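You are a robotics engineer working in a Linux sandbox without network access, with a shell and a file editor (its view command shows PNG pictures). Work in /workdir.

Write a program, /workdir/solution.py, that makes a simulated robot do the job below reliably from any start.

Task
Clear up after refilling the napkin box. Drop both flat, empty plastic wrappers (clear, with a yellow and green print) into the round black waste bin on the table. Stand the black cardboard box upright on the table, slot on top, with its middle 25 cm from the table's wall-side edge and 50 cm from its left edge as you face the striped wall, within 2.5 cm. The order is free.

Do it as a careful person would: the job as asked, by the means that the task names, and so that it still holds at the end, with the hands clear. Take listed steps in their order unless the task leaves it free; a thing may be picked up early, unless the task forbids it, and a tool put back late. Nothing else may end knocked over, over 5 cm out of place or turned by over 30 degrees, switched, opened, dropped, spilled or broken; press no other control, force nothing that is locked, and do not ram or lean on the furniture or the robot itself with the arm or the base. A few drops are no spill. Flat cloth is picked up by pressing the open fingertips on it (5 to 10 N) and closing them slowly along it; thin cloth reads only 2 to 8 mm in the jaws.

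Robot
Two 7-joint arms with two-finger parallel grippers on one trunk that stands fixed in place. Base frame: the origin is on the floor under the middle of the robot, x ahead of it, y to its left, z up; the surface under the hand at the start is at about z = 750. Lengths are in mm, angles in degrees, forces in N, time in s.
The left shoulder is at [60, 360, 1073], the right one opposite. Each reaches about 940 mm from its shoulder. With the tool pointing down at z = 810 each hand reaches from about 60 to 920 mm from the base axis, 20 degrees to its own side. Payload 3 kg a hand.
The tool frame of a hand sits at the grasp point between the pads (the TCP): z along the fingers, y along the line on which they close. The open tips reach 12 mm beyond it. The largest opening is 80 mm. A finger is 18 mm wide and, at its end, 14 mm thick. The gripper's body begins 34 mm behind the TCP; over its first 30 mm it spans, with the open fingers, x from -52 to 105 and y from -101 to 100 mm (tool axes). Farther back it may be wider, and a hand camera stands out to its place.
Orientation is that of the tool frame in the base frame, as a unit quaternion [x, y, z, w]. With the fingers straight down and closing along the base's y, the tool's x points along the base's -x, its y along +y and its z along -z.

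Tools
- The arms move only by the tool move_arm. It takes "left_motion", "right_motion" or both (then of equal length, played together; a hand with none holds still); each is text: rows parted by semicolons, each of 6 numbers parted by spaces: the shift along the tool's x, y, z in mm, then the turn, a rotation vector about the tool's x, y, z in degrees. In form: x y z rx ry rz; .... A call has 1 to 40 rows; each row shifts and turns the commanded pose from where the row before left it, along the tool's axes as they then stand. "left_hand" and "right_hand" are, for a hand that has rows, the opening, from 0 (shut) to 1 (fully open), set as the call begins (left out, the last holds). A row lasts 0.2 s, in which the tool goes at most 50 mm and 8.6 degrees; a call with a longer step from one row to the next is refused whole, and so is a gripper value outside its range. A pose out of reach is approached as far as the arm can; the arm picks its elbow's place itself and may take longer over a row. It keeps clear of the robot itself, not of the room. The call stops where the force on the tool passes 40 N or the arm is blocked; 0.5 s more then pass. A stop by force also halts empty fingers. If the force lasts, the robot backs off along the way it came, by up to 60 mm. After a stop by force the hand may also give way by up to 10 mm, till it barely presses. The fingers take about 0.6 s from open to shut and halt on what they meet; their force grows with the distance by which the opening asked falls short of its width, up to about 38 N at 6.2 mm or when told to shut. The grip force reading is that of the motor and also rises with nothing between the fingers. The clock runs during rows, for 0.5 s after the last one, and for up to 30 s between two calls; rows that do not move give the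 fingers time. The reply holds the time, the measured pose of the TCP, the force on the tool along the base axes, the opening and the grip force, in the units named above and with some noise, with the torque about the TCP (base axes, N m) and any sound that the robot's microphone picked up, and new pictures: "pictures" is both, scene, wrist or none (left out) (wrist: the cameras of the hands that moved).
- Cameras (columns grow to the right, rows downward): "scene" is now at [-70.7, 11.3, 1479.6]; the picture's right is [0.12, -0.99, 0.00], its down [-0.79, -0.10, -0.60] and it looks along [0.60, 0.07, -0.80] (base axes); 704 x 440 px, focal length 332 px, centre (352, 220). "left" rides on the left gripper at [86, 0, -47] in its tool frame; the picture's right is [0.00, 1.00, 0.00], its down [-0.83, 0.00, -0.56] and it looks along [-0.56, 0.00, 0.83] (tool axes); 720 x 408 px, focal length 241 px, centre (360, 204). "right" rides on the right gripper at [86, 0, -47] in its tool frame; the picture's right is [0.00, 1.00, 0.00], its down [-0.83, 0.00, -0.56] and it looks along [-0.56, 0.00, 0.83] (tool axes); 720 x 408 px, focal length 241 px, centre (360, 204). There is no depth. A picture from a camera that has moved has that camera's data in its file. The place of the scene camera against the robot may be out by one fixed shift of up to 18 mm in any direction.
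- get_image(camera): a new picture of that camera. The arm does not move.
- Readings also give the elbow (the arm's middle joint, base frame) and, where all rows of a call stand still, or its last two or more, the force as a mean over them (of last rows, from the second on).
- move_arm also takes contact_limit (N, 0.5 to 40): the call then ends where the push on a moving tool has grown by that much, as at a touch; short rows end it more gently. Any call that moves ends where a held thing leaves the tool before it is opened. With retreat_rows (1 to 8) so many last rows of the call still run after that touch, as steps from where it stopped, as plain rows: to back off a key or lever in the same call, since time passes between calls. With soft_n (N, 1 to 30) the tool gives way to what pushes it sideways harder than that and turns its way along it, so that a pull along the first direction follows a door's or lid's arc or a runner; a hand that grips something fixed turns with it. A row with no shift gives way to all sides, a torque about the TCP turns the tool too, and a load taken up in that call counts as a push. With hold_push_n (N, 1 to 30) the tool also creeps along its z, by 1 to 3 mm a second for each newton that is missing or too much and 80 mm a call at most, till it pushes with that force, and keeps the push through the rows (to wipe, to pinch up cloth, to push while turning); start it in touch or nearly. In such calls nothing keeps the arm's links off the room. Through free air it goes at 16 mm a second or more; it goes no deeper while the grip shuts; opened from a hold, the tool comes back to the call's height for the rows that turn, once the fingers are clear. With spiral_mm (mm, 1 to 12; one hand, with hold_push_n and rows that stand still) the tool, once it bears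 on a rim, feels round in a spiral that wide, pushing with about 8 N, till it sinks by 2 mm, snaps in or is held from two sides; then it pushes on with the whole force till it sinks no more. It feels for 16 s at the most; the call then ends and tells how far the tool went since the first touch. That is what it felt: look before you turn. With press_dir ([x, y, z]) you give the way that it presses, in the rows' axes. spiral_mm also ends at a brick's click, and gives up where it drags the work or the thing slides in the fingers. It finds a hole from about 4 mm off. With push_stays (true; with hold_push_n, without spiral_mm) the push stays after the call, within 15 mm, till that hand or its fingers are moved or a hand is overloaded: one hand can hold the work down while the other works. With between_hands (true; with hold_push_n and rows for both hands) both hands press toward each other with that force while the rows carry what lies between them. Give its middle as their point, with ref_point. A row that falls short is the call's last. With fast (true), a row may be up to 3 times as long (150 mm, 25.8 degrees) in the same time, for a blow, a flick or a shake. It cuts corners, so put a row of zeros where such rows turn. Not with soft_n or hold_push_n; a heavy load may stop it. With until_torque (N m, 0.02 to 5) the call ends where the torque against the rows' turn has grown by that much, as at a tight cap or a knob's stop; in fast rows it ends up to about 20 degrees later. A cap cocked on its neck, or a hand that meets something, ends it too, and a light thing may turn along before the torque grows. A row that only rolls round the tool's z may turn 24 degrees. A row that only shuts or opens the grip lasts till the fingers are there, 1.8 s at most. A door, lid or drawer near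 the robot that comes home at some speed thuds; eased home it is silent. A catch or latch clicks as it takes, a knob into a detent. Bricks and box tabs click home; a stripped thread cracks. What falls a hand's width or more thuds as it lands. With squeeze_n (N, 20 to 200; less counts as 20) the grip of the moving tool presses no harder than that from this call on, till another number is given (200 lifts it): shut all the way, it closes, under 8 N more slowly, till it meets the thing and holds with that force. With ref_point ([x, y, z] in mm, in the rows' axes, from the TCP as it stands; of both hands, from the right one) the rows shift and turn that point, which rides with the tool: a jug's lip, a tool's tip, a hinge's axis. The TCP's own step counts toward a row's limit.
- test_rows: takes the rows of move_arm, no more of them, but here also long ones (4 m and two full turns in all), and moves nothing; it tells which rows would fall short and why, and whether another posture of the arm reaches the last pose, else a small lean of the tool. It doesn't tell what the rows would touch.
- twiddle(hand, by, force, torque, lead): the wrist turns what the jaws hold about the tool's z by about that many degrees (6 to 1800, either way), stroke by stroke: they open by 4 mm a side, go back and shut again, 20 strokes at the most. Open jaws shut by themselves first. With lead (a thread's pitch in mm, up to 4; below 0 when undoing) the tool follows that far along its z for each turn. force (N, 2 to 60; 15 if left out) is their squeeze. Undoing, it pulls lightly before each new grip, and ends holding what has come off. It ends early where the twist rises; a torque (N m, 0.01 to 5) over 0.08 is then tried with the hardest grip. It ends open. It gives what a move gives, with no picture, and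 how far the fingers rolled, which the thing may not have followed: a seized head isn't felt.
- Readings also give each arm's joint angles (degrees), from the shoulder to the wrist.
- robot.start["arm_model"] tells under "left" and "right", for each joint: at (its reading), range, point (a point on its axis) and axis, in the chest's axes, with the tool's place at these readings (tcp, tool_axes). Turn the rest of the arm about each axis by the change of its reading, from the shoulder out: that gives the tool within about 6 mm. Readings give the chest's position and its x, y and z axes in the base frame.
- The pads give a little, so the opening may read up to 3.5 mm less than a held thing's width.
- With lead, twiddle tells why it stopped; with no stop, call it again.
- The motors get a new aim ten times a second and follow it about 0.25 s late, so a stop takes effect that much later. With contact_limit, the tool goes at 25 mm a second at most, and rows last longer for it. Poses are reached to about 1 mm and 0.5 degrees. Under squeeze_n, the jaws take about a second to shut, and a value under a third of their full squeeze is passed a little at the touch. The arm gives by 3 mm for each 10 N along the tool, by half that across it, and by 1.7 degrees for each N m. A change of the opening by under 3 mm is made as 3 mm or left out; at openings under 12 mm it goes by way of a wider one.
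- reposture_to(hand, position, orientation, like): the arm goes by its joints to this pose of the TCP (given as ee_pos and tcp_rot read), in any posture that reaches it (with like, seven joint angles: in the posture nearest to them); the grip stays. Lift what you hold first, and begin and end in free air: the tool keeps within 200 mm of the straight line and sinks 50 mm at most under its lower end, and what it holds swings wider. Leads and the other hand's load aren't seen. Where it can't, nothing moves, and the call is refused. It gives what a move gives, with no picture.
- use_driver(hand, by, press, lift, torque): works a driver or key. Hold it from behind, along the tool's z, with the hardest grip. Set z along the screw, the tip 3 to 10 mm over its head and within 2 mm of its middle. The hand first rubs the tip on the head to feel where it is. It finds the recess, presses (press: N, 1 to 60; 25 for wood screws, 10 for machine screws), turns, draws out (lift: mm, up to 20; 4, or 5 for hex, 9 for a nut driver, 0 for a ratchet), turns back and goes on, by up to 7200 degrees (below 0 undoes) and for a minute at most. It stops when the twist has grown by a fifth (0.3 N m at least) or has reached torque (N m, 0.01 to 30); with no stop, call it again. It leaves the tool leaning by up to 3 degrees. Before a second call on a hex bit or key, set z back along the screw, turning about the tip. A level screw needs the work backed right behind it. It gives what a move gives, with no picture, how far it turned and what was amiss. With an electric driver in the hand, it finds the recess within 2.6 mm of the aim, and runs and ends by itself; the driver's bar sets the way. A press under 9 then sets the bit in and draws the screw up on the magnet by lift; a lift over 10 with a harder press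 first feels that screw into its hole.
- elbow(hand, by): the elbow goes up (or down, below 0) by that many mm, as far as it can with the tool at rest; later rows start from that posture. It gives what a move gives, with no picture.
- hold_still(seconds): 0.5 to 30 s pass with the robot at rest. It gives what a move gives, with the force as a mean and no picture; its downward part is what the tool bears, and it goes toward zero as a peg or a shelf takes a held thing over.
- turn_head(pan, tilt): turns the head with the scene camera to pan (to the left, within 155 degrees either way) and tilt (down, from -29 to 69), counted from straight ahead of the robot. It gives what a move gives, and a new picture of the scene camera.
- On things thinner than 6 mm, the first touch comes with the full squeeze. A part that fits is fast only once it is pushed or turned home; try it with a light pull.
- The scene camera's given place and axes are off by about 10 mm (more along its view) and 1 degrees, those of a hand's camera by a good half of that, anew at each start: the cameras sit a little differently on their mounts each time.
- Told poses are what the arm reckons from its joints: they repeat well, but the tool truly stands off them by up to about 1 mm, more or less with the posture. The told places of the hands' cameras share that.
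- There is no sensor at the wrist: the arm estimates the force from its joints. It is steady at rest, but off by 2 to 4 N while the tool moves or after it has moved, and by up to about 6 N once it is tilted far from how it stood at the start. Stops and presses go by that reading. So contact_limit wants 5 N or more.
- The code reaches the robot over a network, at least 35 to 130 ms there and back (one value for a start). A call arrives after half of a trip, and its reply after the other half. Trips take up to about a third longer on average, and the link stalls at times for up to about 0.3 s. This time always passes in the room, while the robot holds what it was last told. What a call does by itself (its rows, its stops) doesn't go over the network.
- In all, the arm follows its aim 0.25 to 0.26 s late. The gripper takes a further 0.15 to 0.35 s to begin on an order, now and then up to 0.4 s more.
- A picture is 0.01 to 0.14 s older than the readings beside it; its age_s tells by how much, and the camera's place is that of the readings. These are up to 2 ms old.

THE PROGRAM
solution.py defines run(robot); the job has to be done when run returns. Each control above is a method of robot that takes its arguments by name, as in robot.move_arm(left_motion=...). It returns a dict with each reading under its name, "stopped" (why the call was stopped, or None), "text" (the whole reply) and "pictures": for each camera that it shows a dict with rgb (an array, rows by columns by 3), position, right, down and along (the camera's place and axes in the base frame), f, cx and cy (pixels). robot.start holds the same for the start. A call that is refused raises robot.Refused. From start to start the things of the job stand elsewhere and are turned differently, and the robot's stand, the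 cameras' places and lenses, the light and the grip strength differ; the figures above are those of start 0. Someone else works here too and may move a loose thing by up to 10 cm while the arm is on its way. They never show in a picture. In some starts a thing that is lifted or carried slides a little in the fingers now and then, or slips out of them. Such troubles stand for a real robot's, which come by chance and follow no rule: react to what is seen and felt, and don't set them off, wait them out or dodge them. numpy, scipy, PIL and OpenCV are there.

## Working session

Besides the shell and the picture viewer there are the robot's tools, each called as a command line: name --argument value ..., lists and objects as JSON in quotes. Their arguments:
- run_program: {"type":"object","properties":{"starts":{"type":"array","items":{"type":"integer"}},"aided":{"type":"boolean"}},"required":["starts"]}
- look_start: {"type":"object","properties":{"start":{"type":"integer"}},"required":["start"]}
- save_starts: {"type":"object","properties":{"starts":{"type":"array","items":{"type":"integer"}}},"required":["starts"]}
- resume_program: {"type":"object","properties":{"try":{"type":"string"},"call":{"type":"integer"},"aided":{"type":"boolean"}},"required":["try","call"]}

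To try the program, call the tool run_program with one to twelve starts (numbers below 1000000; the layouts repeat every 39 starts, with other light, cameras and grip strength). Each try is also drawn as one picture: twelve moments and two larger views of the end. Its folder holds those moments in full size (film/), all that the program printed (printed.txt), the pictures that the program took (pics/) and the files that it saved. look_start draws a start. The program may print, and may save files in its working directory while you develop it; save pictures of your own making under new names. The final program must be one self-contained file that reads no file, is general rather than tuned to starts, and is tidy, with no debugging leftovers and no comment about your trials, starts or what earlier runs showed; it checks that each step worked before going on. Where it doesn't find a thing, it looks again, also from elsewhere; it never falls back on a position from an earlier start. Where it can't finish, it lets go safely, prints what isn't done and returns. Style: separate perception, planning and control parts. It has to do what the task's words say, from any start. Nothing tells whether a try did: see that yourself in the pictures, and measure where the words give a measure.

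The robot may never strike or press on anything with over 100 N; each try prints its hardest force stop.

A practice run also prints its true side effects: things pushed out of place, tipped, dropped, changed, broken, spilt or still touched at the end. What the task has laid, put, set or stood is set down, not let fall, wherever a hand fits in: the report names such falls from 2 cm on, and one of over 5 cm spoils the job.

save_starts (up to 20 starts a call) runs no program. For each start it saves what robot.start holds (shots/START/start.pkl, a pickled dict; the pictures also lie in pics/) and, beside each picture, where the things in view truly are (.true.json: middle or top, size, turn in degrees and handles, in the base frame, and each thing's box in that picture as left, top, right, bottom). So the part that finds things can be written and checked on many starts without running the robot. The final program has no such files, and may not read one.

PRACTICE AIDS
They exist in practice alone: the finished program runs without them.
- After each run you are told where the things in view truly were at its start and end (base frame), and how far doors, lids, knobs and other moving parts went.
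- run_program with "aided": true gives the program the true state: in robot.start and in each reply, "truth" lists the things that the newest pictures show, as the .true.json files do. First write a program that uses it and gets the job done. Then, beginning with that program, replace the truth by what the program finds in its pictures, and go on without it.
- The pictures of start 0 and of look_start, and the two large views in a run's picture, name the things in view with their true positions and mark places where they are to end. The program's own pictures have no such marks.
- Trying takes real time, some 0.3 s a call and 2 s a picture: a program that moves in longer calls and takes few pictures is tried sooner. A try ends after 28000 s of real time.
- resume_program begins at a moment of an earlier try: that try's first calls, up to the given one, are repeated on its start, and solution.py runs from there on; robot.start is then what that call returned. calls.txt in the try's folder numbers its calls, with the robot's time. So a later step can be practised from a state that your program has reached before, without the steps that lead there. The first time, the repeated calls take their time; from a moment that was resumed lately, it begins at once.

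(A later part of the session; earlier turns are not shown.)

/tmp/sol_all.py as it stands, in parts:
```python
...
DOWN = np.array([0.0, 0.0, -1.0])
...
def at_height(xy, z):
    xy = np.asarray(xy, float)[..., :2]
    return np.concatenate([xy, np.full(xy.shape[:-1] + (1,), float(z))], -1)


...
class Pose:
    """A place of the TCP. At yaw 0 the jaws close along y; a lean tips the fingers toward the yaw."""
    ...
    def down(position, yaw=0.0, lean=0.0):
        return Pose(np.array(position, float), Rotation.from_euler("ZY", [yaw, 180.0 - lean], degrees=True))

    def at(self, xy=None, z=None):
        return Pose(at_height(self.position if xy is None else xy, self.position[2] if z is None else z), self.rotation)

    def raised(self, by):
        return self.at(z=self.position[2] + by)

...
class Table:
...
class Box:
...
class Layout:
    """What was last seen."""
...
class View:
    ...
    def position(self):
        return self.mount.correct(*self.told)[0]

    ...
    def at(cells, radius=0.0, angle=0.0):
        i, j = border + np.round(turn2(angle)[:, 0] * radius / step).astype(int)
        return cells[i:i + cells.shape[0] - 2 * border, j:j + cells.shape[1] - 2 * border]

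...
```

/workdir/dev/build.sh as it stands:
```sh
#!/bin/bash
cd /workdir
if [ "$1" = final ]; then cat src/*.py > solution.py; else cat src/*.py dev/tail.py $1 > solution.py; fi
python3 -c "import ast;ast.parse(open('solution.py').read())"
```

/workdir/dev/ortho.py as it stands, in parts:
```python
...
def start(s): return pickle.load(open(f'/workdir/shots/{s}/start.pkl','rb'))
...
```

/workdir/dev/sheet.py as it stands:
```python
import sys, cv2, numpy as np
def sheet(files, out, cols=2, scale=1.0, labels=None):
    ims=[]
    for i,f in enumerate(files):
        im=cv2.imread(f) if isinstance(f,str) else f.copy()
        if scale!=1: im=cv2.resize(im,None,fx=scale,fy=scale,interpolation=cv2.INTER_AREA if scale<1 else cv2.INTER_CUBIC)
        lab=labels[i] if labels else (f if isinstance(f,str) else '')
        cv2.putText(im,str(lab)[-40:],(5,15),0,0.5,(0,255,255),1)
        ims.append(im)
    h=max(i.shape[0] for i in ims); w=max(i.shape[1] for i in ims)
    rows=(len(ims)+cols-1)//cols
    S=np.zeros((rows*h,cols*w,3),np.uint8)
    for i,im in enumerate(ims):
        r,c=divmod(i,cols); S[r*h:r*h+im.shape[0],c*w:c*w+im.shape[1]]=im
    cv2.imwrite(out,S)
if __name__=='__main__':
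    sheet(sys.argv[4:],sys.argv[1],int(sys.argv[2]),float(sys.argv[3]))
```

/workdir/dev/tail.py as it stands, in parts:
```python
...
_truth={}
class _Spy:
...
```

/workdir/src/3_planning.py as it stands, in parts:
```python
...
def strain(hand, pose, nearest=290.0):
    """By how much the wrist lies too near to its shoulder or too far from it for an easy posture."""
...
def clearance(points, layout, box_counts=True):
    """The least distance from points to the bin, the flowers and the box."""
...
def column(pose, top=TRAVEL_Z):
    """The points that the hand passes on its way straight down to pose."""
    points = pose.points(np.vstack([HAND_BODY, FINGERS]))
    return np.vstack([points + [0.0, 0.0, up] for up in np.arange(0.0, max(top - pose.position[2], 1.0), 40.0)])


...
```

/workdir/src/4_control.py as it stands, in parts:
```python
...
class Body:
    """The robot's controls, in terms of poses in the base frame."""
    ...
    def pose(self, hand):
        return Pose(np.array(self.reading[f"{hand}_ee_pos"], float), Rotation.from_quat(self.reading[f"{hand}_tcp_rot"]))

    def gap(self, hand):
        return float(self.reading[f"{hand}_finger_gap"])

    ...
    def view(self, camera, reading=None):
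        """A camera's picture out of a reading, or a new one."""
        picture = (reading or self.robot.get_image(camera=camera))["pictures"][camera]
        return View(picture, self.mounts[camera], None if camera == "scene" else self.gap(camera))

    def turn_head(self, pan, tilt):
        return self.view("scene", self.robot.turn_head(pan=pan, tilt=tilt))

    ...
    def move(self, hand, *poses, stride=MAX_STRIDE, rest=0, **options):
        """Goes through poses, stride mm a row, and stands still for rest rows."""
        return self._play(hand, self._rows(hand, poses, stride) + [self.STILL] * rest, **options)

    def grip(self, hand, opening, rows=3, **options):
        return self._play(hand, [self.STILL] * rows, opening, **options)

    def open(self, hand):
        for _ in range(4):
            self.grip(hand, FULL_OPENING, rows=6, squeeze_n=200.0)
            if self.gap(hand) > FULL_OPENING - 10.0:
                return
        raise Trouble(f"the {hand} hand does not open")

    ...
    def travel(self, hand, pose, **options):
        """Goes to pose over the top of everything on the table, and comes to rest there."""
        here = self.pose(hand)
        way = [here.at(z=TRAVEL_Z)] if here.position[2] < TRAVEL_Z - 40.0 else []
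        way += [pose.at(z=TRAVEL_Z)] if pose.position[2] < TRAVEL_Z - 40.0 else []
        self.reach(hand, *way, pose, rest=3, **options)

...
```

resume_program --try "024_start103" --call 86

```text
start 103: the program ran to its end; ended at 202 s after 18 calls; force stops 0; side effects: napkin wrapper is still touched; picture: runs/026_start103/film.png
truly, at the start (base frame, mm): spare 12-napkin pack wrapper middle [411.0, 479.0, 753.0]; waste bin middle [531.0, -49.0, 883.0], turned -15.0 degrees; 36-napkin pack wrapper middle [641.0, 490.0, 759.0]; slotted cardboard box middle [590.0, 228.0, 791.0], turned 0.0 degrees; table top [750.0, 120.0, 750.0], turned -90.0 degrees
truly, at the end (base frame, mm): waste bin middle [531.0, -49.0, 883.0], turned -15.0 degrees; 36-napkin pack wrapper middle [634.0, 491.0, 801.0]; slotted cardboard box middle [770.0, 249.0, 791.0], turned 0.0 degrees; table top [750.0, 120.0, 750.0], turned -90.0 degrees; box end flap middle [680.0, 249.0, 792.0], turned to -0.0 degrees (shut 0.0, open 90.0); paper napkin middle [930.0, 633.0, 768.0], its own corners [[855.0, 558.0, 768.0], [1005.0, 558.0, 768.0], [1005.0, 708.0, 768.0], [855.0, 708.0, 768.0]], 100% lying open; paper napkin middle [930.0, 633.0, 768.0], its own corners [[855.0, 558.0, 767.0], [1005.0, 558.0, 767.0], [1005.0, 708.0, 767.0], [855.0, 708.0, 767.0]], 100% lying open; paper napkin middle [930.0, 632.0, 766.0], its own corners [[855.0, 558.0, 765.0], [1005.0, 557.0, 765.0], [1005.0, 707.0, 765.0], [855.0, 708.0, 765.0]], 100% lying open; paper napkin middle [930.0, 633.0, 767.0], its own corners [[855.0, 558.0, 767.0], [1005.0, 558.0, 767.0], [1005.0, 708.0, 767.0], [855.0, 708.0, 767.0]], 100% lying open; paper napkin middle [930.0, 632.0, 765.0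], its own corners [[855.0, 558.0, 765.0], [1005.0, 557.0, 765.0], [1005.0, 707.0, 765.0], [855.0, 708.0, 765.0]], 100% lying open; paper napkin middle [931.0, 633.0, 769.0], its own corners [[855.0, 559.0, 768.0], [1005.0, 557.0, 768.0], [1006.0, 707.0, 768.0], [856.0, 709.0, 769.0]], 100% lying open; paper napkin middle [930.0, 633.0, 767.0], its own corners [[855.0, 558.0, 766.0], [1005.0, 557.0, 766.0], [1006.0, 707.0, 766.0], [856.0, 708.0, 767.0]], 100% lying open; paper napkin middle [930.0, 633.0, 766.0], its own corners [[855.0, 558.0, 766.0], [1005.0, 558.0, 766.0], [1005.0, 708.0, 766.0], [855.0, 708.0, 766.0]], 100% lying open; paper napkin middle [930.0, 632.0, 765.0], its own corners [[855.0, 558.0, 764.0], [1005.0, 557.0, 764.0], [1005.0, 707.0, 764.0], [855.0, 708.0, 764.0]], 100% lying open; paper napkin middle [930.0, 633.0, 763.0], its own corners [[855.0, 558.0, 763.0], [1005.0, 558.0, 763.0], [1005.0, 708.0, 763.0], [855.0, 708.0, 763.0]], 100% lying open; paper napkin middle [930.0, 633.0, 763.0], its own corners [[855.0, 558.0, 762.0], [1005.0, 558.0, 762.0], [1004.0, 708.0, 762.0], [854.0, 708.0, 762.0]], 100% lying open
truly, parts that move: box end flap turns from 0 (shut) to 90 (open) degrees: -0 at the start, -0 to -0 on the way, -0 at the end
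close [668.5 490.2 763.8] 9.1 [0.9, -7.6, 13.6]  25s
close [668.4 489.7 764. ] 6.9 [0.8, -7.9, 13.2]  23s
close [668.3 489.5 764.1] 5.2 [2.0, -3.0, 12.7]  47s
close [668.2 489.4 764.1] 4.3 [1.1, -4.1, 13.6]  55s
close [668.1 489.4 764.2] 3.5 [1.6, -5.7, 13.9]  44s
up [667.9 489.4 764.2] 2.6 [6.6, -1.8, 11.3]  34s
up [666.8 488.8 764.6] 2.0 [9.7, -6.0, 6.6]  24s
up [664.4 487.9 764.5] 1.8 [15.0, -11.2, 2.8]  20s
up [659.  484.7 772.4] 1.7 [1.7, -0.3, -0.7] t hand): the force on the tool changed 19s
up [659.  484.8 781. ] 1.8 [1.1, -0.2, -5.9]  37s
up [658.2 484.4 783.2] 1.8 [11.3, -1.7, -17.8]  14s
up [657.4 485.4 801.8] 1.7 [-0.9, 1.2, -1.1]  39s
up [657.2 486.1 810.2] 1.7 [-1.1, 2.2, -6.0]  48s
up [656.  486.  813.1] 1.7 [3.4, 4.4, -16.0]  28s
up [657.2 486.5 832. ] 1.7 [-1.8, 1.1, -2.3]  56s
end [653.7 485.4 832.7] 1.7 [0.5, 0.6, -3.1]  hand): the arm was blocked; the comma 16s
```

```bash
cd /workdir && tail -8 runs/026_start103/calls.txt; cat > exp/e9.py <<'EOF'

def run(robot):
    robot=_Spy(robot); b=Body(robot)
    def show(tag,st,t):
        r=b.reading
        print(tag,np.round(b.pose('left').position,1),b.gap('left'),r['left_ft_force'],(st or '')[22:60],'%.0fs'%(_time.time()-t),r['t'])
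    for stride in (3,3,3,6,6,6,12,12):
        here=b.pose('left')
        if here.position[2]>1100: break
        t=_time.time(); st=b.move('left',here.raised(stride*10),stride=stride); show('up%d'%stride,st,t)
    b.view('scene')
EOF
dev/build.sh exp/e9.py; python3 dev/sheet.py view/a.png 2 1.0 $(ls runs/026_start103/pics/*.png | tail -2)
```

```text
97 189.4 s move_arm
98 192.0 s move_arm
99 194.6 s move_arm
100 197.1 s move_arm
101 199.7 s move_arm
102 201.7 s move_arm
103 201.7 s get_image
104 201.8 s get_image
```

View /workdir/view/a.png

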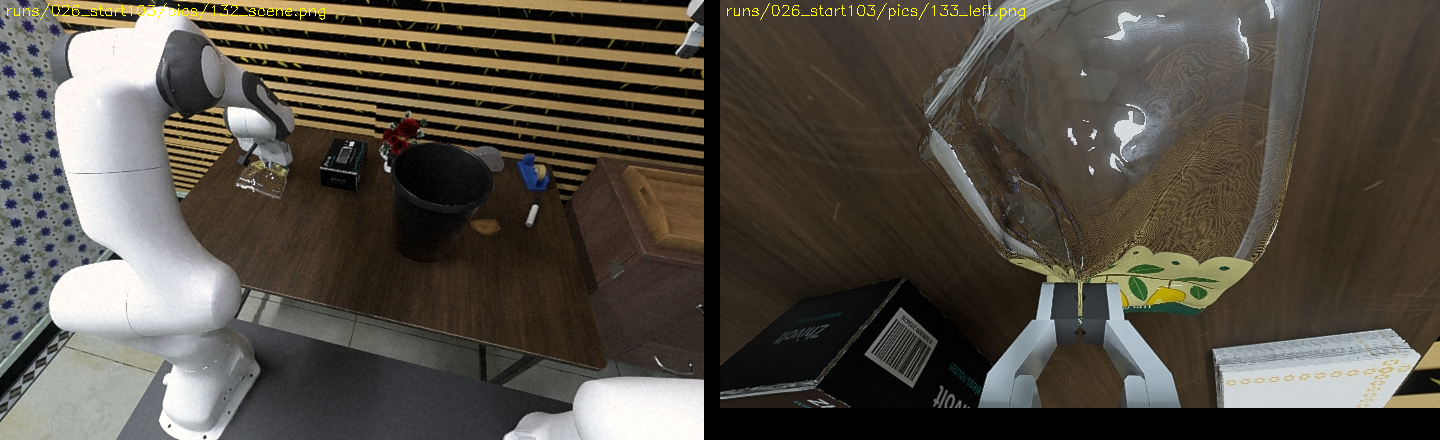

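resume_program --try "026_start103" --call 102

```text
start 103: the program ran to its end; ended at 222 s after 9 calls; force stops 0; side effects: napkin wrapper is still touched; picture: runs/027_start103/film.png
truly, at the start (base frame, mm): spare 12-napkin pack wrapper middle [411.0, 479.0, 753.0]; waste bin middle [531.0, -49.0, 883.0], turned -15.0 degrees; 36-napkin pack wrapper middle [641.0, 490.0, 759.0]; slotted cardboard box middle [590.0, 228.0, 791.0], turned 0.0 degrees; table top [750.0, 120.0, 750.0], turned -90.0 degrees
truly, at the end (base frame, mm): waste bin middle [531.0, -49.0, 883.0], turned -15.0 degrees; 36-napkin pack wrapper middle [626.0, 497.0, 849.0]; slotted cardboard box middle [770.0, 249.0, 791.0], turned 0.0 degrees; table top [750.0, 120.0, 750.0], turned -90.0 degrees; box end flap middle [680.0, 249.0, 792.0], turned to -0.0 degrees (shut 0.0, open 90.0); paper napkin middle [931.0, 633.0, 769.0], its own corners [[855.0, 559.0, 768.0], [1005.0, 557.0, 768.0], [1006.0, 707.0, 768.0], [856.0, 709.0, 769.0]], 100% lying open; paper napkin middle [930.0, 633.0, 756.0], its own corners [[855.0, 557.0, 756.0], [1005.0, 558.0, 756.0], [1004.0, 708.0, 756.0], [854.0, 707.0, 756.0]], 100% lying open; paper napkin middle [930.0, 633.0, 755.0], its own corners [[854.0, 558.0, 755.0], [1004.0, 557.0, 755.0], [1005.0, 707.0, 755.0], [855.0, 708.0, 755.0]], 100% lying open; paper napkin middle [930.0, 633.0, 754.0], its own corners [[855.0, 558.0, 754.0], [1005.0, 558.0, 754.0], [1005.0, 708.0, 754.0], [855.0, 708.0, 754.0]], 100% lying open; paper napkin middle [930.0, 633.0, 755.0], its own corners [[855.0, 558.0, 755.0], [1005.0, 558.0, 754.0], [1005.0, 708.0, 754.0], [855.0, 708.0, 755.0]], 100% lying open; paper napkin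 middle [930.0, 633.0, 753.0], its own corners [[855.0, 558.0, 753.0], [1005.0, 558.0, 753.0], [1005.0, 708.0, 753.0], [855.0, 708.0, 753.0]], 100% lying open; paper napkin middle [930.0, 633.0, 754.0], its own corners [[856.0, 558.0, 754.0], [1006.0, 558.0, 753.0], [1005.0, 708.0, 753.0], [855.0, 708.0, 754.0]], 100% lying open; paper napkin middle [930.0, 633.0, 752.0], its own corners [[855.0, 558.0, 752.0], [1005.0, 558.0, 752.0], [1005.0, 708.0, 752.0], [855.0, 708.0, 752.0]], 100% lying open; paper napkin middle [931.0, 633.0, 753.0], its own corners [[855.0, 558.0, 752.0], [1005.0, 557.0, 753.0], [1006.0, 707.0, 752.0], [856.0, 708.0, 753.0]], 100% lying open; paper napkin middle [931.0, 633.0, 752.0], its own corners [[855.0, 558.0, 752.0], [1005.0, 557.0, 752.0], [1006.0, 707.0, 751.0], [856.0, 708.0, 752.0]], 100% lying open; paper napkin middle [930.0, 633.0, 751.0], its own corners [[855.0, 558.0, 751.0], [1005.0, 558.0, 751.0], [1005.0, 708.0, 751.0], [855.0, 708.0, 751.0]], 100% lying open
truly, parts that move: box end flap turns from 0 (shut) to 90 (open) degrees: -0 at the start, -0 to -0 on the way, -0 at the end
up3 [648.8 486.7 846.5] 1.8 [2.2, 7.0, -16.6]  35s 204.2
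up3 [647.1 487.2 873.6] 1.8 [2.6, 6.1, -17.4]  67s 206.8
up3 [645.7 485.2 893.3] 1.4 [8.9, 5.3, -34.8]  35s 209.3
up6 [642.9 484.2 896. ] 0.0 [0.6, -1.1, 0.9] t hand): the held thing left the tool; 12s 211.6
up6 [642.2 484.1 896.5] 0.0 [0.6, -0.6, 0.8] t hand): the arm was blocked; the comm 21s 214.7
up6 [640.5 483.1 897.6] 0.0 [0.8, -0.5, 0.6] t hand): the arm was blocked; the comm 19s 217.7
up12 [639.6 482.5 898.6] 0.0 [0.7, -0.6, 0.7]  hand): the arm was blocked; the comma 14s 219.8
up12 [638.  481.8 899.7] 0.0 [0.8, -0.4, 0.3]  hand): the arm was blocked; the comma 12s 221.9
```

View /workdir/runs/027_start103/film.png

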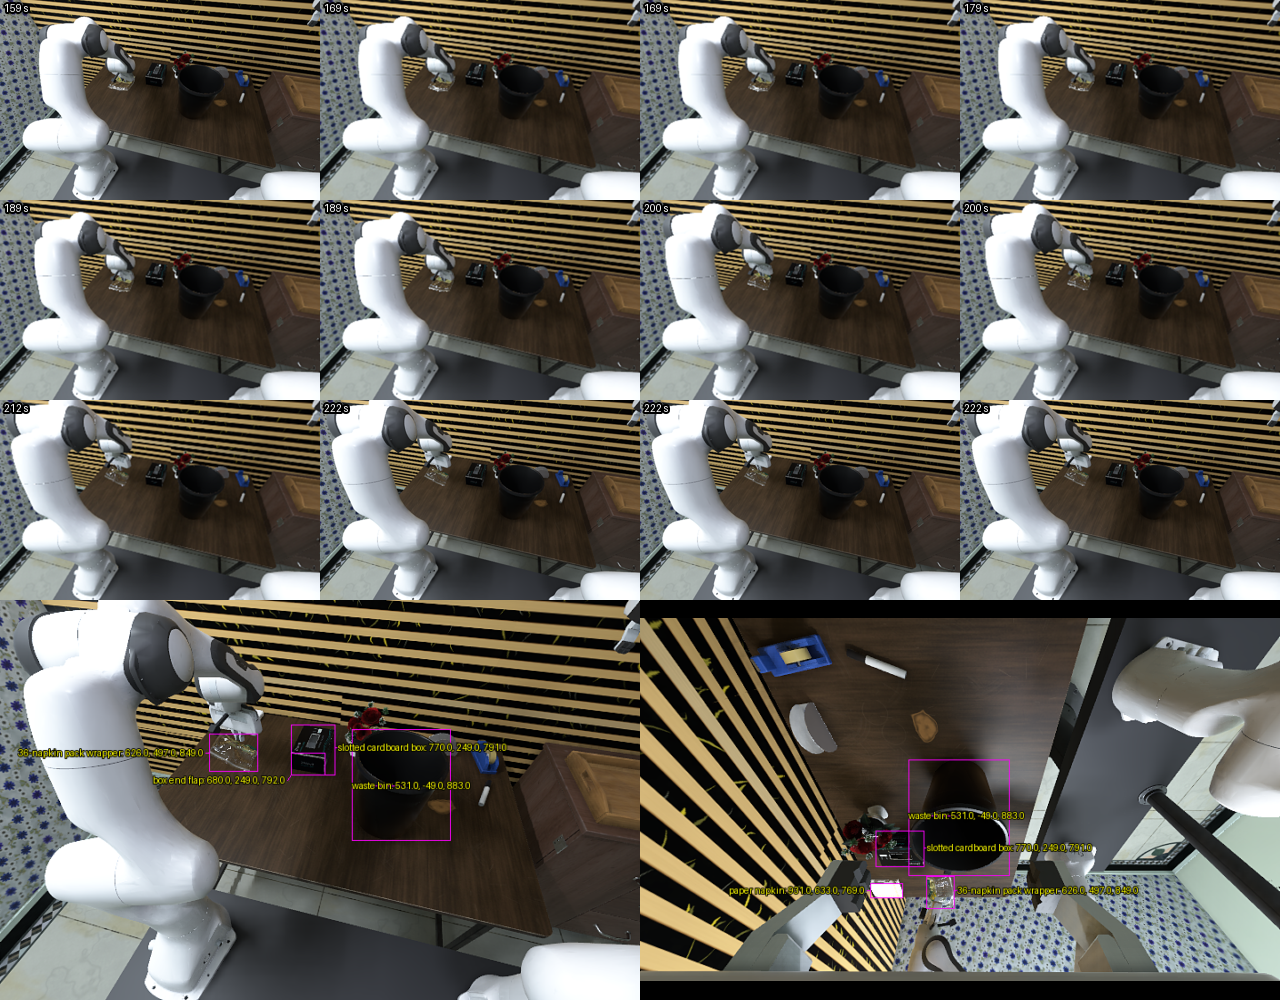

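```bash
cd /workdir && cat > exp/e10.py <<'EOF'

import random as _random, json as _json
def _setup(robot):
    robot=_Spy(robot); b=Body(robot)
    T={t['name']:t for t in robot.start['truth']}
    top=np.array(T['table']['top'][:2])
    rng=_random.Random(int(abs(robot.start['left_ee_pos'][0])*1000+robot.start['pictures']['scene']['rgb'].sum()))
    L=Layout(); L.table=Table(top+[270,630],0.0)
    L.bin=np.array(T['waste bin']['centre'][:2]) if 'waste bin' in T else None
    if 'slotted cardboard box' in T: L.box=Box(np.array(T['slotted cardboard box']['centre'][:2]),0.0)
    return robot,b,T,top,rng,L
def _trial(b,p,opening,push,rec,close=None):
    def timed(tag,f):
        t=_time.time(); t0=b.reading['t']; z0=b.pose('left').position; st=f(); r=b.reading
        rec[tag]=dict(real=round(_time.time()-t,1),sim=round(r['t']-t0,1),stop=st,gap=b.gap('left'),F=r['left_ft_force'],d=np.round(b.pose('left').position-z0,1).tolist(),z=r['left_ee_pos'][2])
        return st
    b.travel('left',p.raised(150),opening=opening,squeeze_n=200)
    timed('free',lambda:b.move('left',p.raised(50),stride=10))
    timed('near',lambda:b.move('left',p.raised(26),stride=12))
    timed('feel',lambda:b.move('left',p.raised(-8),stride=2,contact_limit=5.0))
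    press={"hold_push_n": push, "press_dir": b.pose('left').rotation.inv().apply(DOWN).tolist()}
    timed('push',lambda:b.grip('left',None,**press))
    if close: close(timed,press)
    else:
        for k in range(3):
            timed('close%d'%k,lambda:b.grip('left',0.0,rows=8,squeeze_n=20.0,**press))
            if b.gap('left')<4: break
    for k,rise in enumerate((8.0,12.0,20.0)):
        timed('up%d'%k,lambda:b.move('left',b.pose('left').raised(rise),stride=rise/4,contact_limit=18.0))
    ok=b.pose('left').position[2]>790 and b.gap('left')<4
    if ok:
        timed('fast',lambda:b.move('left',b.pose('left').raised(144),stride=36))
        ok=not rec['fast']['stop']
    if ok:
        h=b.pose('left'); timed('side',lambda:b.move('left',h.at(h.position[:2]+[0,60]),h,stride=30))
        ok=not rec['side']['stop']
    rec['ok']=bool(ok)
    if ok: b.move('left',p.raised(25),stride=30)
    for k in range(3):
        timed('open%d'%k,lambda:b.grip('left',70,rows=4,squeeze_n=200))
        if b.gap('left')>60: break
    for k in range(6):
        if b.pose('left').position[2]>880: break
        b.move('left',b.pose('left').raised(20 if not ok and k<3 else 130),stride=5 if not ok and k<3 else 30)
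    return b.pose('left').position[2]>880
def _end(b,robot):
    b.move('left',b.pose('left').at(z=1150)); robot.turn_head(pan=-140.0,tilt=-20.0)
def run(robot):
    robot,b,T,top,rng,L=_setup(robot)
    home=[top+[-109,370],top+[-339,359]]; out=[]; names=['36-napkin pack wrapper','spare 12-napkin pack wrapper']
    good=[True,True]
    try:
      for i in range(4):
        w=i%2
        if not good[w]: continue
        c=np.array(_truth[names[w]]['centre'][:2]) if names[w] in _truth else home[w]
        for _ in range(500):
            off=np.array([rng.uniform(-55,55),rng.uniform(-45,45)]); yaw=rng.uniform(-95,45); lean=rng.choice([0,0,-15,-30])
            p=Pose.down(at_height(c+off,762),yaw,lean)
            if strain('left',p,nearest=305)<5 and clearance(column(p),L)>30: break
        else: continue
        rec=dict(w=w,used=i//2,off=off.round(1).tolist(),yaw=round(yaw,1),lean=lean,opening=rng.choice([30,42,56,70,80]),push=rng.choice([2.0,3.5,5.0,8.0]))
        out.append(rec)
        free=_trial(b,p,rec['opening'],rec['push'],rec); good[w]=rec['ok']
        _json.dump(out,open('result.json','w'))
        if not free: break
      _end(b,robot)
    except Trouble as e: print(e)
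    _json.dump(out,open('result.json','w'))
EOF
dev/build.sh exp/e10.py
```

```text
(no output)
```

run_program --starts '[1000,1001,1002,1003,1004,1005,1006,1007,1008,1009,1010,1011]' --aided true

```text
start 1000: the program ran to its end; ended at 127 s after 58 calls; force stops 0; side effects: none; picture: runs/028_start1000/film.png
truly, at the start (base frame, mm): spare 12-napkin pack wrapper middle [411.0, 479.0, 753.0]; waste bin middle [531.0, -49.0, 883.0], turned -15.0 degrees; 36-napkin pack wrapper middle [641.0, 490.0, 759.0]; slotted cardboard box middle [590.0, 228.0, 791.0], turned 0.0 degrees; table top [750.0, 120.0, 750.0], turned -90.0 degrees
truly, at the end (base frame, mm): spare 12-napkin pack wrapper middle [424.0, 478.0, 761.0]; waste bin middle [531.0, -49.0, 883.0], turned -15.0 degrees; 36-napkin pack wrapper middle [643.0, 454.0, 767.0]; slotted cardboard box middle [590.0, 228.0, 791.0], turned 0.0 degrees; table top [750.0, 120.0, 750.0], turned -90.0 degrees; tuck tab middle [508.0, 228.0, 829.0], turned to 3.1 degrees (shut 0.0, open 80.0); box end flap middle [500.0, 228.0, 792.0], turned to 0.0 degrees (shut 0.0, open 90.0)
truly, parts that move: tuck tab turns from 0 (shut) to 80 (open) degrees: 3.1 at the start, 3.1 to 3.1 on the way, 3.1 at the end; box end flap turns from 0 (shut) to 90 (open) degrees: 0 at the start, 0 to 0 on the way, 0 at the end

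start 1001: the program ran to its end; ended at 127 s after 58 calls; force stops 0; side effects: none; picture: runs/028_start1001/film.png
truly, at the start (base frame, mm): spare 12-napkin pack wrapper middle [361.0, 379.0, 753.0]; waste bin middle [487.0, -239.0, 883.0], turned -178.0 degrees; 36-napkin pack wrapper middle [591.0, 390.0, 759.0]; slotted cardboard box middle [547.0, 119.0, 791.0], turned 0.0 degrees; table top [700.0, 20.0, 750.0], turned -90.0 degrees
truly, at the end (base frame, mm): spare 12-napkin pack wrapper middle [378.0, 367.0, 759.0]; waste bin middle [487.0, -239.0, 883.0], turned -178.0 degrees; 36-napkin pack wrapper middle [576.0, 377.0, 764.0]; slotted cardboard box middle [547.0, 119.0, 791.0], turned 0.0 degrees; table top [700.0, 20.0, 750.0], turned -90.0 degrees
truly, parts that move: box end flap turns from 0 (shut) to 90 (open) degrees: 0 at the start, 0 to 0 on the way, 0 at the end

start 1002: the program ran to its end; ended at 129 s after 58 calls; force stops 0; side effects: none; picture: runs/028_start1002/film.png
truly, at the start (base frame, mm): spare 12-napkin pack wrapper middle [361.0, 479.0, 753.0]; waste bin middle [447.0, -214.0, 883.0], turned 92.0 degrees; 36-napkin pack wrapper middle [591.0, 490.0, 759.0]; slotted cardboard box middle [380.0, 70.0, 791.0], turned 0.0 degrees; table top [700.0, 121.0, 750.0], turned -90.0 degrees
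truly, at the end (base frame, mm): waste bin middle [447.0, -214.0, 883.0], turned 92.0 degrees; 36-napkin pack wrapper middle [599.0, 496.0, 757.0]; slotted cardboard box middle [380.0, 70.0, 791.0], turned 0.0 degrees; table top [700.0, 121.0, 750.0], turned -90.0 degrees
truly, parts that move: box end flap turns from 0 (shut) to 90 (open) degrees: 0 at the start, 0 to 0 on the way, 0 at the end

start 1003: the program ran to its end; ended at 127 s after 58 calls; force stops 0; side effects: none; picture: runs/028_start1003/film.png
truly, at the start (base frame, mm): spare 12-napkin pack wrapper middle [361.0, 429.0, 753.0]; waste bin middle [371.0, -220.0, 883.0], turned -90.0 degrees; 36-napkin pack wrapper middle [591.0, 440.0, 759.0]; slotted cardboard box middle [414.0, 62.0, 791.0], turned 0.0 degrees; table top [700.0, 70.0, 750.0], turned -90.0 degrees
truly, at the end (base frame, mm): spare 12-napkin pack wrapper middle [371.0, 458.0, 766.0]; waste bin middle [371.0, -220.0, 883.0], turned -90.0 degrees; 36-napkin pack wrapper middle [543.0, 433.0, 765.0]; slotted cardboard box middle [414.0, 62.0, 791.0], turned 0.0 degrees; table top [700.0, 70.0, 750.0], turned -90.0 degrees
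truly, parts that move: box end flap turns from 0 (shut) to 90 (open) degrees: 0 at the start, 0 to 0 on the way, 0 at the end

start 1004: the program ran to its end; ended at 74 s after 36 calls; force stops 0; side effects: none; picture: runs/028_start1004/film.png
truly, at the start (base frame, mm): spare 12-napkin pack wrapper middle [361.0, 429.0, 753.0]; waste bin middle [512.0, -236.0, 883.0], turned 171.0 degrees; 36-napkin pack wrapper middle [591.0, 440.0, 759.0]; slotted cardboard box middle [409.0, 222.0, 791.0], turned 0.0 degrees; table top [700.0, 71.0, 750.0], turned -90.0 degrees; artificial rose bunch middle [707.0, 6.0, 879.0], turned -90.0 degrees
truly, at the end (base frame, mm): spare 12-napkin pack wrapper middle [364.0, 431.0, 757.0]; waste bin middle [512.0, -236.0, 883.0], turned 171.0 degrees; 36-napkin pack wrapper middle [602.0, 440.0, 759.0]; slotted cardboard box middle [409.0, 222.0, 791.0], turned 0.0 degrees; table top [700.0, 71.0, 750.0], turned -90.0 degrees; box end flap middle [319.0, 222.0, 792.0], turned to 0.0 degrees (shut 0.0, open 90.0)
truly, parts that move: box end flap turns from 0 (shut) to 90 (open) degrees: 0 at the start, 0 to 0 on the way, 0 at the end

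start 1005: the program ran to its end; ended at 131 s after 58 calls; force stops 0; side effects: none; picture: runs/028_start1005/film.png
truly, at the start (base frame, mm): spare 12-napkin pack wrapper middle [361.0, 429.0, 753.0]; waste bin middle [496.0, -223.0, 883.0], turned 77.0 degrees; 36-napkin pack wrapper middle [591.0, 440.0, 759.0]; slotted cardboard box middle [427.0, 41.0, 791.0], turned 0.0 degrees; table top [700.0, 70.0, 750.0], turned -90.0 degrees
truly, at the end (base frame, mm): spare 12-napkin pack wrapper middle [379.0, 416.0, 760.0]; waste bin middle [496.0, -223.0, 883.0], turned 77.0 degrees; 36-napkin pack wrapper middle [594.0, 458.0, 763.0]; slotted cardboard box middle [427.0, 41.0, 791.0], turned 0.0 degrees; table top [700.0, 70.0, 750.0], turned -90.0 degrees
truly, parts that move: tuck tab turns from 0 (shut) to 80 (open) degrees: 3.1 at the start, 3.1 to 3.1 on the way, 3.1 at the end; box end flap turns from 0 (shut) to 90 (open) degrees: 0 at the start, 0 to 0 on the way, 0 at the end

start 1006: the program ran to its end; ended at 94 s after 45 calls; force stops 1, the hardest at 40 N; side effects: none; picture: runs/028_start1006/film.png
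truly, at the start (base frame, mm): spare 12-napkin pack wrapper middle [361.0, 429.0, 753.0]; waste bin middle [488.0, -205.0, 883.0], turned -96.0 degrees; 36-napkin pack wrapper middle [591.0, 440.0, 759.0]; slotted cardboard box middle [415.0, 127.0, 791.0], turned 0.0 degrees; table top [700.0, 71.0, 750.0], turned -90.0 degrees
truly, at the end (base frame, mm): spare 12-napkin pack wrapper middle [357.0, 428.0, 775.0]; waste bin middle [488.0, -205.0, 883.0], turned -96.0 degrees; 36-napkin pack wrapper middle [598.0, 436.0, 763.0]; slotted cardboard box middle [415.0, 127.0, 791.0], turned 0.0 degrees; table top [700.0, 71.0, 750.0], turned -90.0 degrees
truly, parts that move: box end flap turns from 0 (shut) to 90 (open) degrees: 0 at the start, 0 to 0 on the way, 0 at the end

start 1007: the program ran to its end; ended at 123 s after 58 calls; force stops 0; side effects: none; picture: runs/028_start1007/film.png
truly, at the start (base frame, mm): spare 12-napkin pack wrapper middle [361.0, 479.0, 753.0]; waste bin middle [469.0, -194.0, 883.0], turned -2.0 degrees; 36-napkin pack wrapper middle [591.0, 490.0, 759.0]; slotted cardboard box middle [376.0, 77.0, 791.0], turned 0.0 degrees; table top [700.0, 120.0, 750.0], turned -90.0 degrees
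truly, at the end (base frame, mm): spare 12-napkin pack wrapper middle [358.0, 492.0, 752.0]; waste bin middle [469.0, -194.0, 883.0], turned -2.0 degrees; 36-napkin pack wrapper middle [567.0, 460.0, 763.0]; slotted cardboard box middle [376.0, 77.0, 791.0], turned 0.0 degrees; table top [700.0, 120.0, 750.0], turned -90.0 degrees
truly, parts that move: box end flap turns from 0 (shut) to 90 (open) degrees: 0 at the start, 0 to 0 on the way, 0 at the end

start 1008: the program ran to its end; ended at 131 s after 58 calls; force stops 0; side effects: none; picture: runs/028_start1008/film.png
truly, at the start (base frame, mm): spare 12-napkin pack wrapper middle [361.0, 379.0, 753.0]; waste bin middle [501.0, -295.0, 883.0], turned 95.0 degrees; 36-napkin pack wrapper middle [591.0, 390.0, 759.0]; slotted cardboard box middle [438.0, -4.0, 791.0], turned 0.0 degrees; table top [700.0, 21.0, 750.0], turned -90.0 degrees
truly, at the end (base frame, mm): spare 12-napkin pack wrapper middle [386.0, 391.0, 757.0]; waste bin middle [501.0, -295.0, 883.0], turned 95.0 degrees; 36-napkin pack wrapper middle [601.0, 406.0, 763.0]; slotted cardboard box middle [438.0, -4.0, 791.0], turned 0.0 degrees; table top [700.0, 21.0, 750.0], turned -90.0 degrees
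truly, parts that move: tuck tab turns from 0 (shut) to 80 (open) degrees: 3.1 at the start, 3.1 to 3.1 on the way, 3.1 at the end; box end flap turns from 0 (shut) to 90 (open) degrees: 0 at the start, 0 to 0 on the way, 0 at the end

start 1009: the program ran to its end; ended at 134 s after 60 calls; force stops 0; side effects: none; picture: runs/028_start1009/film.png
truly, at the start (base frame, mm): spare 12-napkin pack wrapper middle [411.0, 429.0, 753.0]; waste bin middle [607.0, -191.0, 883.0], turned 174.0 degrees; 36-napkin pack wrapper middle [641.0, 440.0, 759.0]; slotted cardboard box middle [385.0, 223.0, 791.0], turned 0.0 degrees; table top [750.0, 70.0, 750.0], turned -90.0 degrees
truly, at the end (base frame, mm): spare 12-napkin pack wrapper middle [410.0, 435.0, 759.0]; waste bin middle [607.0, -191.0, 883.0], turned 174.0 degrees; 36-napkin pack wrapper middle [632.0, 434.0, 763.0]; slotted cardboard box middle [385.0, 223.0, 791.0], turned 0.0 degrees; table top [750.0, 70.0, 750.0], turned -90.0 degrees
truly, parts that move: box end flap turns from 0 (shut) to 90 (open) degrees: 0 at the start, 0 to 0 on the way, 0 at the end

start 1010: the program ran to its end; ended at 118 s after 58 calls; force stops 0; side effects: none; picture: runs/028_start1010/film.png
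truly, at the start (base frame, mm): spare 12-napkin pack wrapper middle [361.0, 429.0, 753.0]; waste bin middle [452.0, -93.0, 883.0], turned 138.0 degrees; 36-napkin pack wrapper middle [591.0, 440.0, 759.0]; slotted cardboard box middle [493.0, 229.0, 791.0], turned 0.0 degrees; table top [700.0, 70.0, 750.0], turned -90.0 degrees
truly, at the end (base frame, mm): spare 12-napkin pack wrapper middle [368.0, 421.0, 759.0]; waste bin middle [452.0, -93.0, 883.0], turned 138.0 degrees; 36-napkin pack wrapper middle [592.0, 439.0, 759.0]; slotted cardboard box middle [493.0, 229.0, 791.0], turned 0.0 degrees; table top [700.0, 70.0, 750.0], turned -90.0 degrees; tuck tab middle [411.0, 229.0, 829.0], turned to 3.1 degrees (shut 0.0, open 80.0); box end flap middle [403.0, 229.0, 792.0], turned to 0.0 degrees (shut 0.0, open 90.0)
truly, parts that move: box end flap turns from 0 (shut) to 90 (open) degrees: 0 at the start, 0 to 0 on the way, 0 at the end; tuck tab turns from 0 (shut) to 80 (open) degrees: 3.1 at the start, 3.1 to 3.1 on the way, 3.1 at the end

start 1011: the program ran to its end; ended at 130 s after 58 calls; force stops 0; side effects: none; picture: runs/028_start1011/film.png
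truly, at the start (base frame, mm): spare 12-napkin pack wrapper middle [361.0, 429.0, 753.0]; waste bin middle [563.0, -226.0, 883.0], turned -126.0 degrees; 36-napkin pack wrapper middle [591.0, 440.0, 759.0]; slotted cardboard box middle [476.0, 102.0, 791.0], turned 0.0 degrees; table top [700.0, 70.0, 750.0], turned -90.0 degrees
truly, at the end (base frame, mm): spare 12-napkin pack wrapper middle [384.0, 414.0, 765.0]; waste bin middle [563.0, -226.0, 883.0], turned -126.0 degrees; 36-napkin pack wrapper middle [609.0, 434.0, 763.0]; slotted cardboard box middle [476.0, 102.0, 791.0], turned 0.0 degrees; table top [700.0, 70.0, 750.0], turned -90.0 degrees
truly, parts that move: box end flap turns from 0 (shut) to 90 (open) degrees: 0 at the start, 0 to 0 on the way, 0 at the end
```

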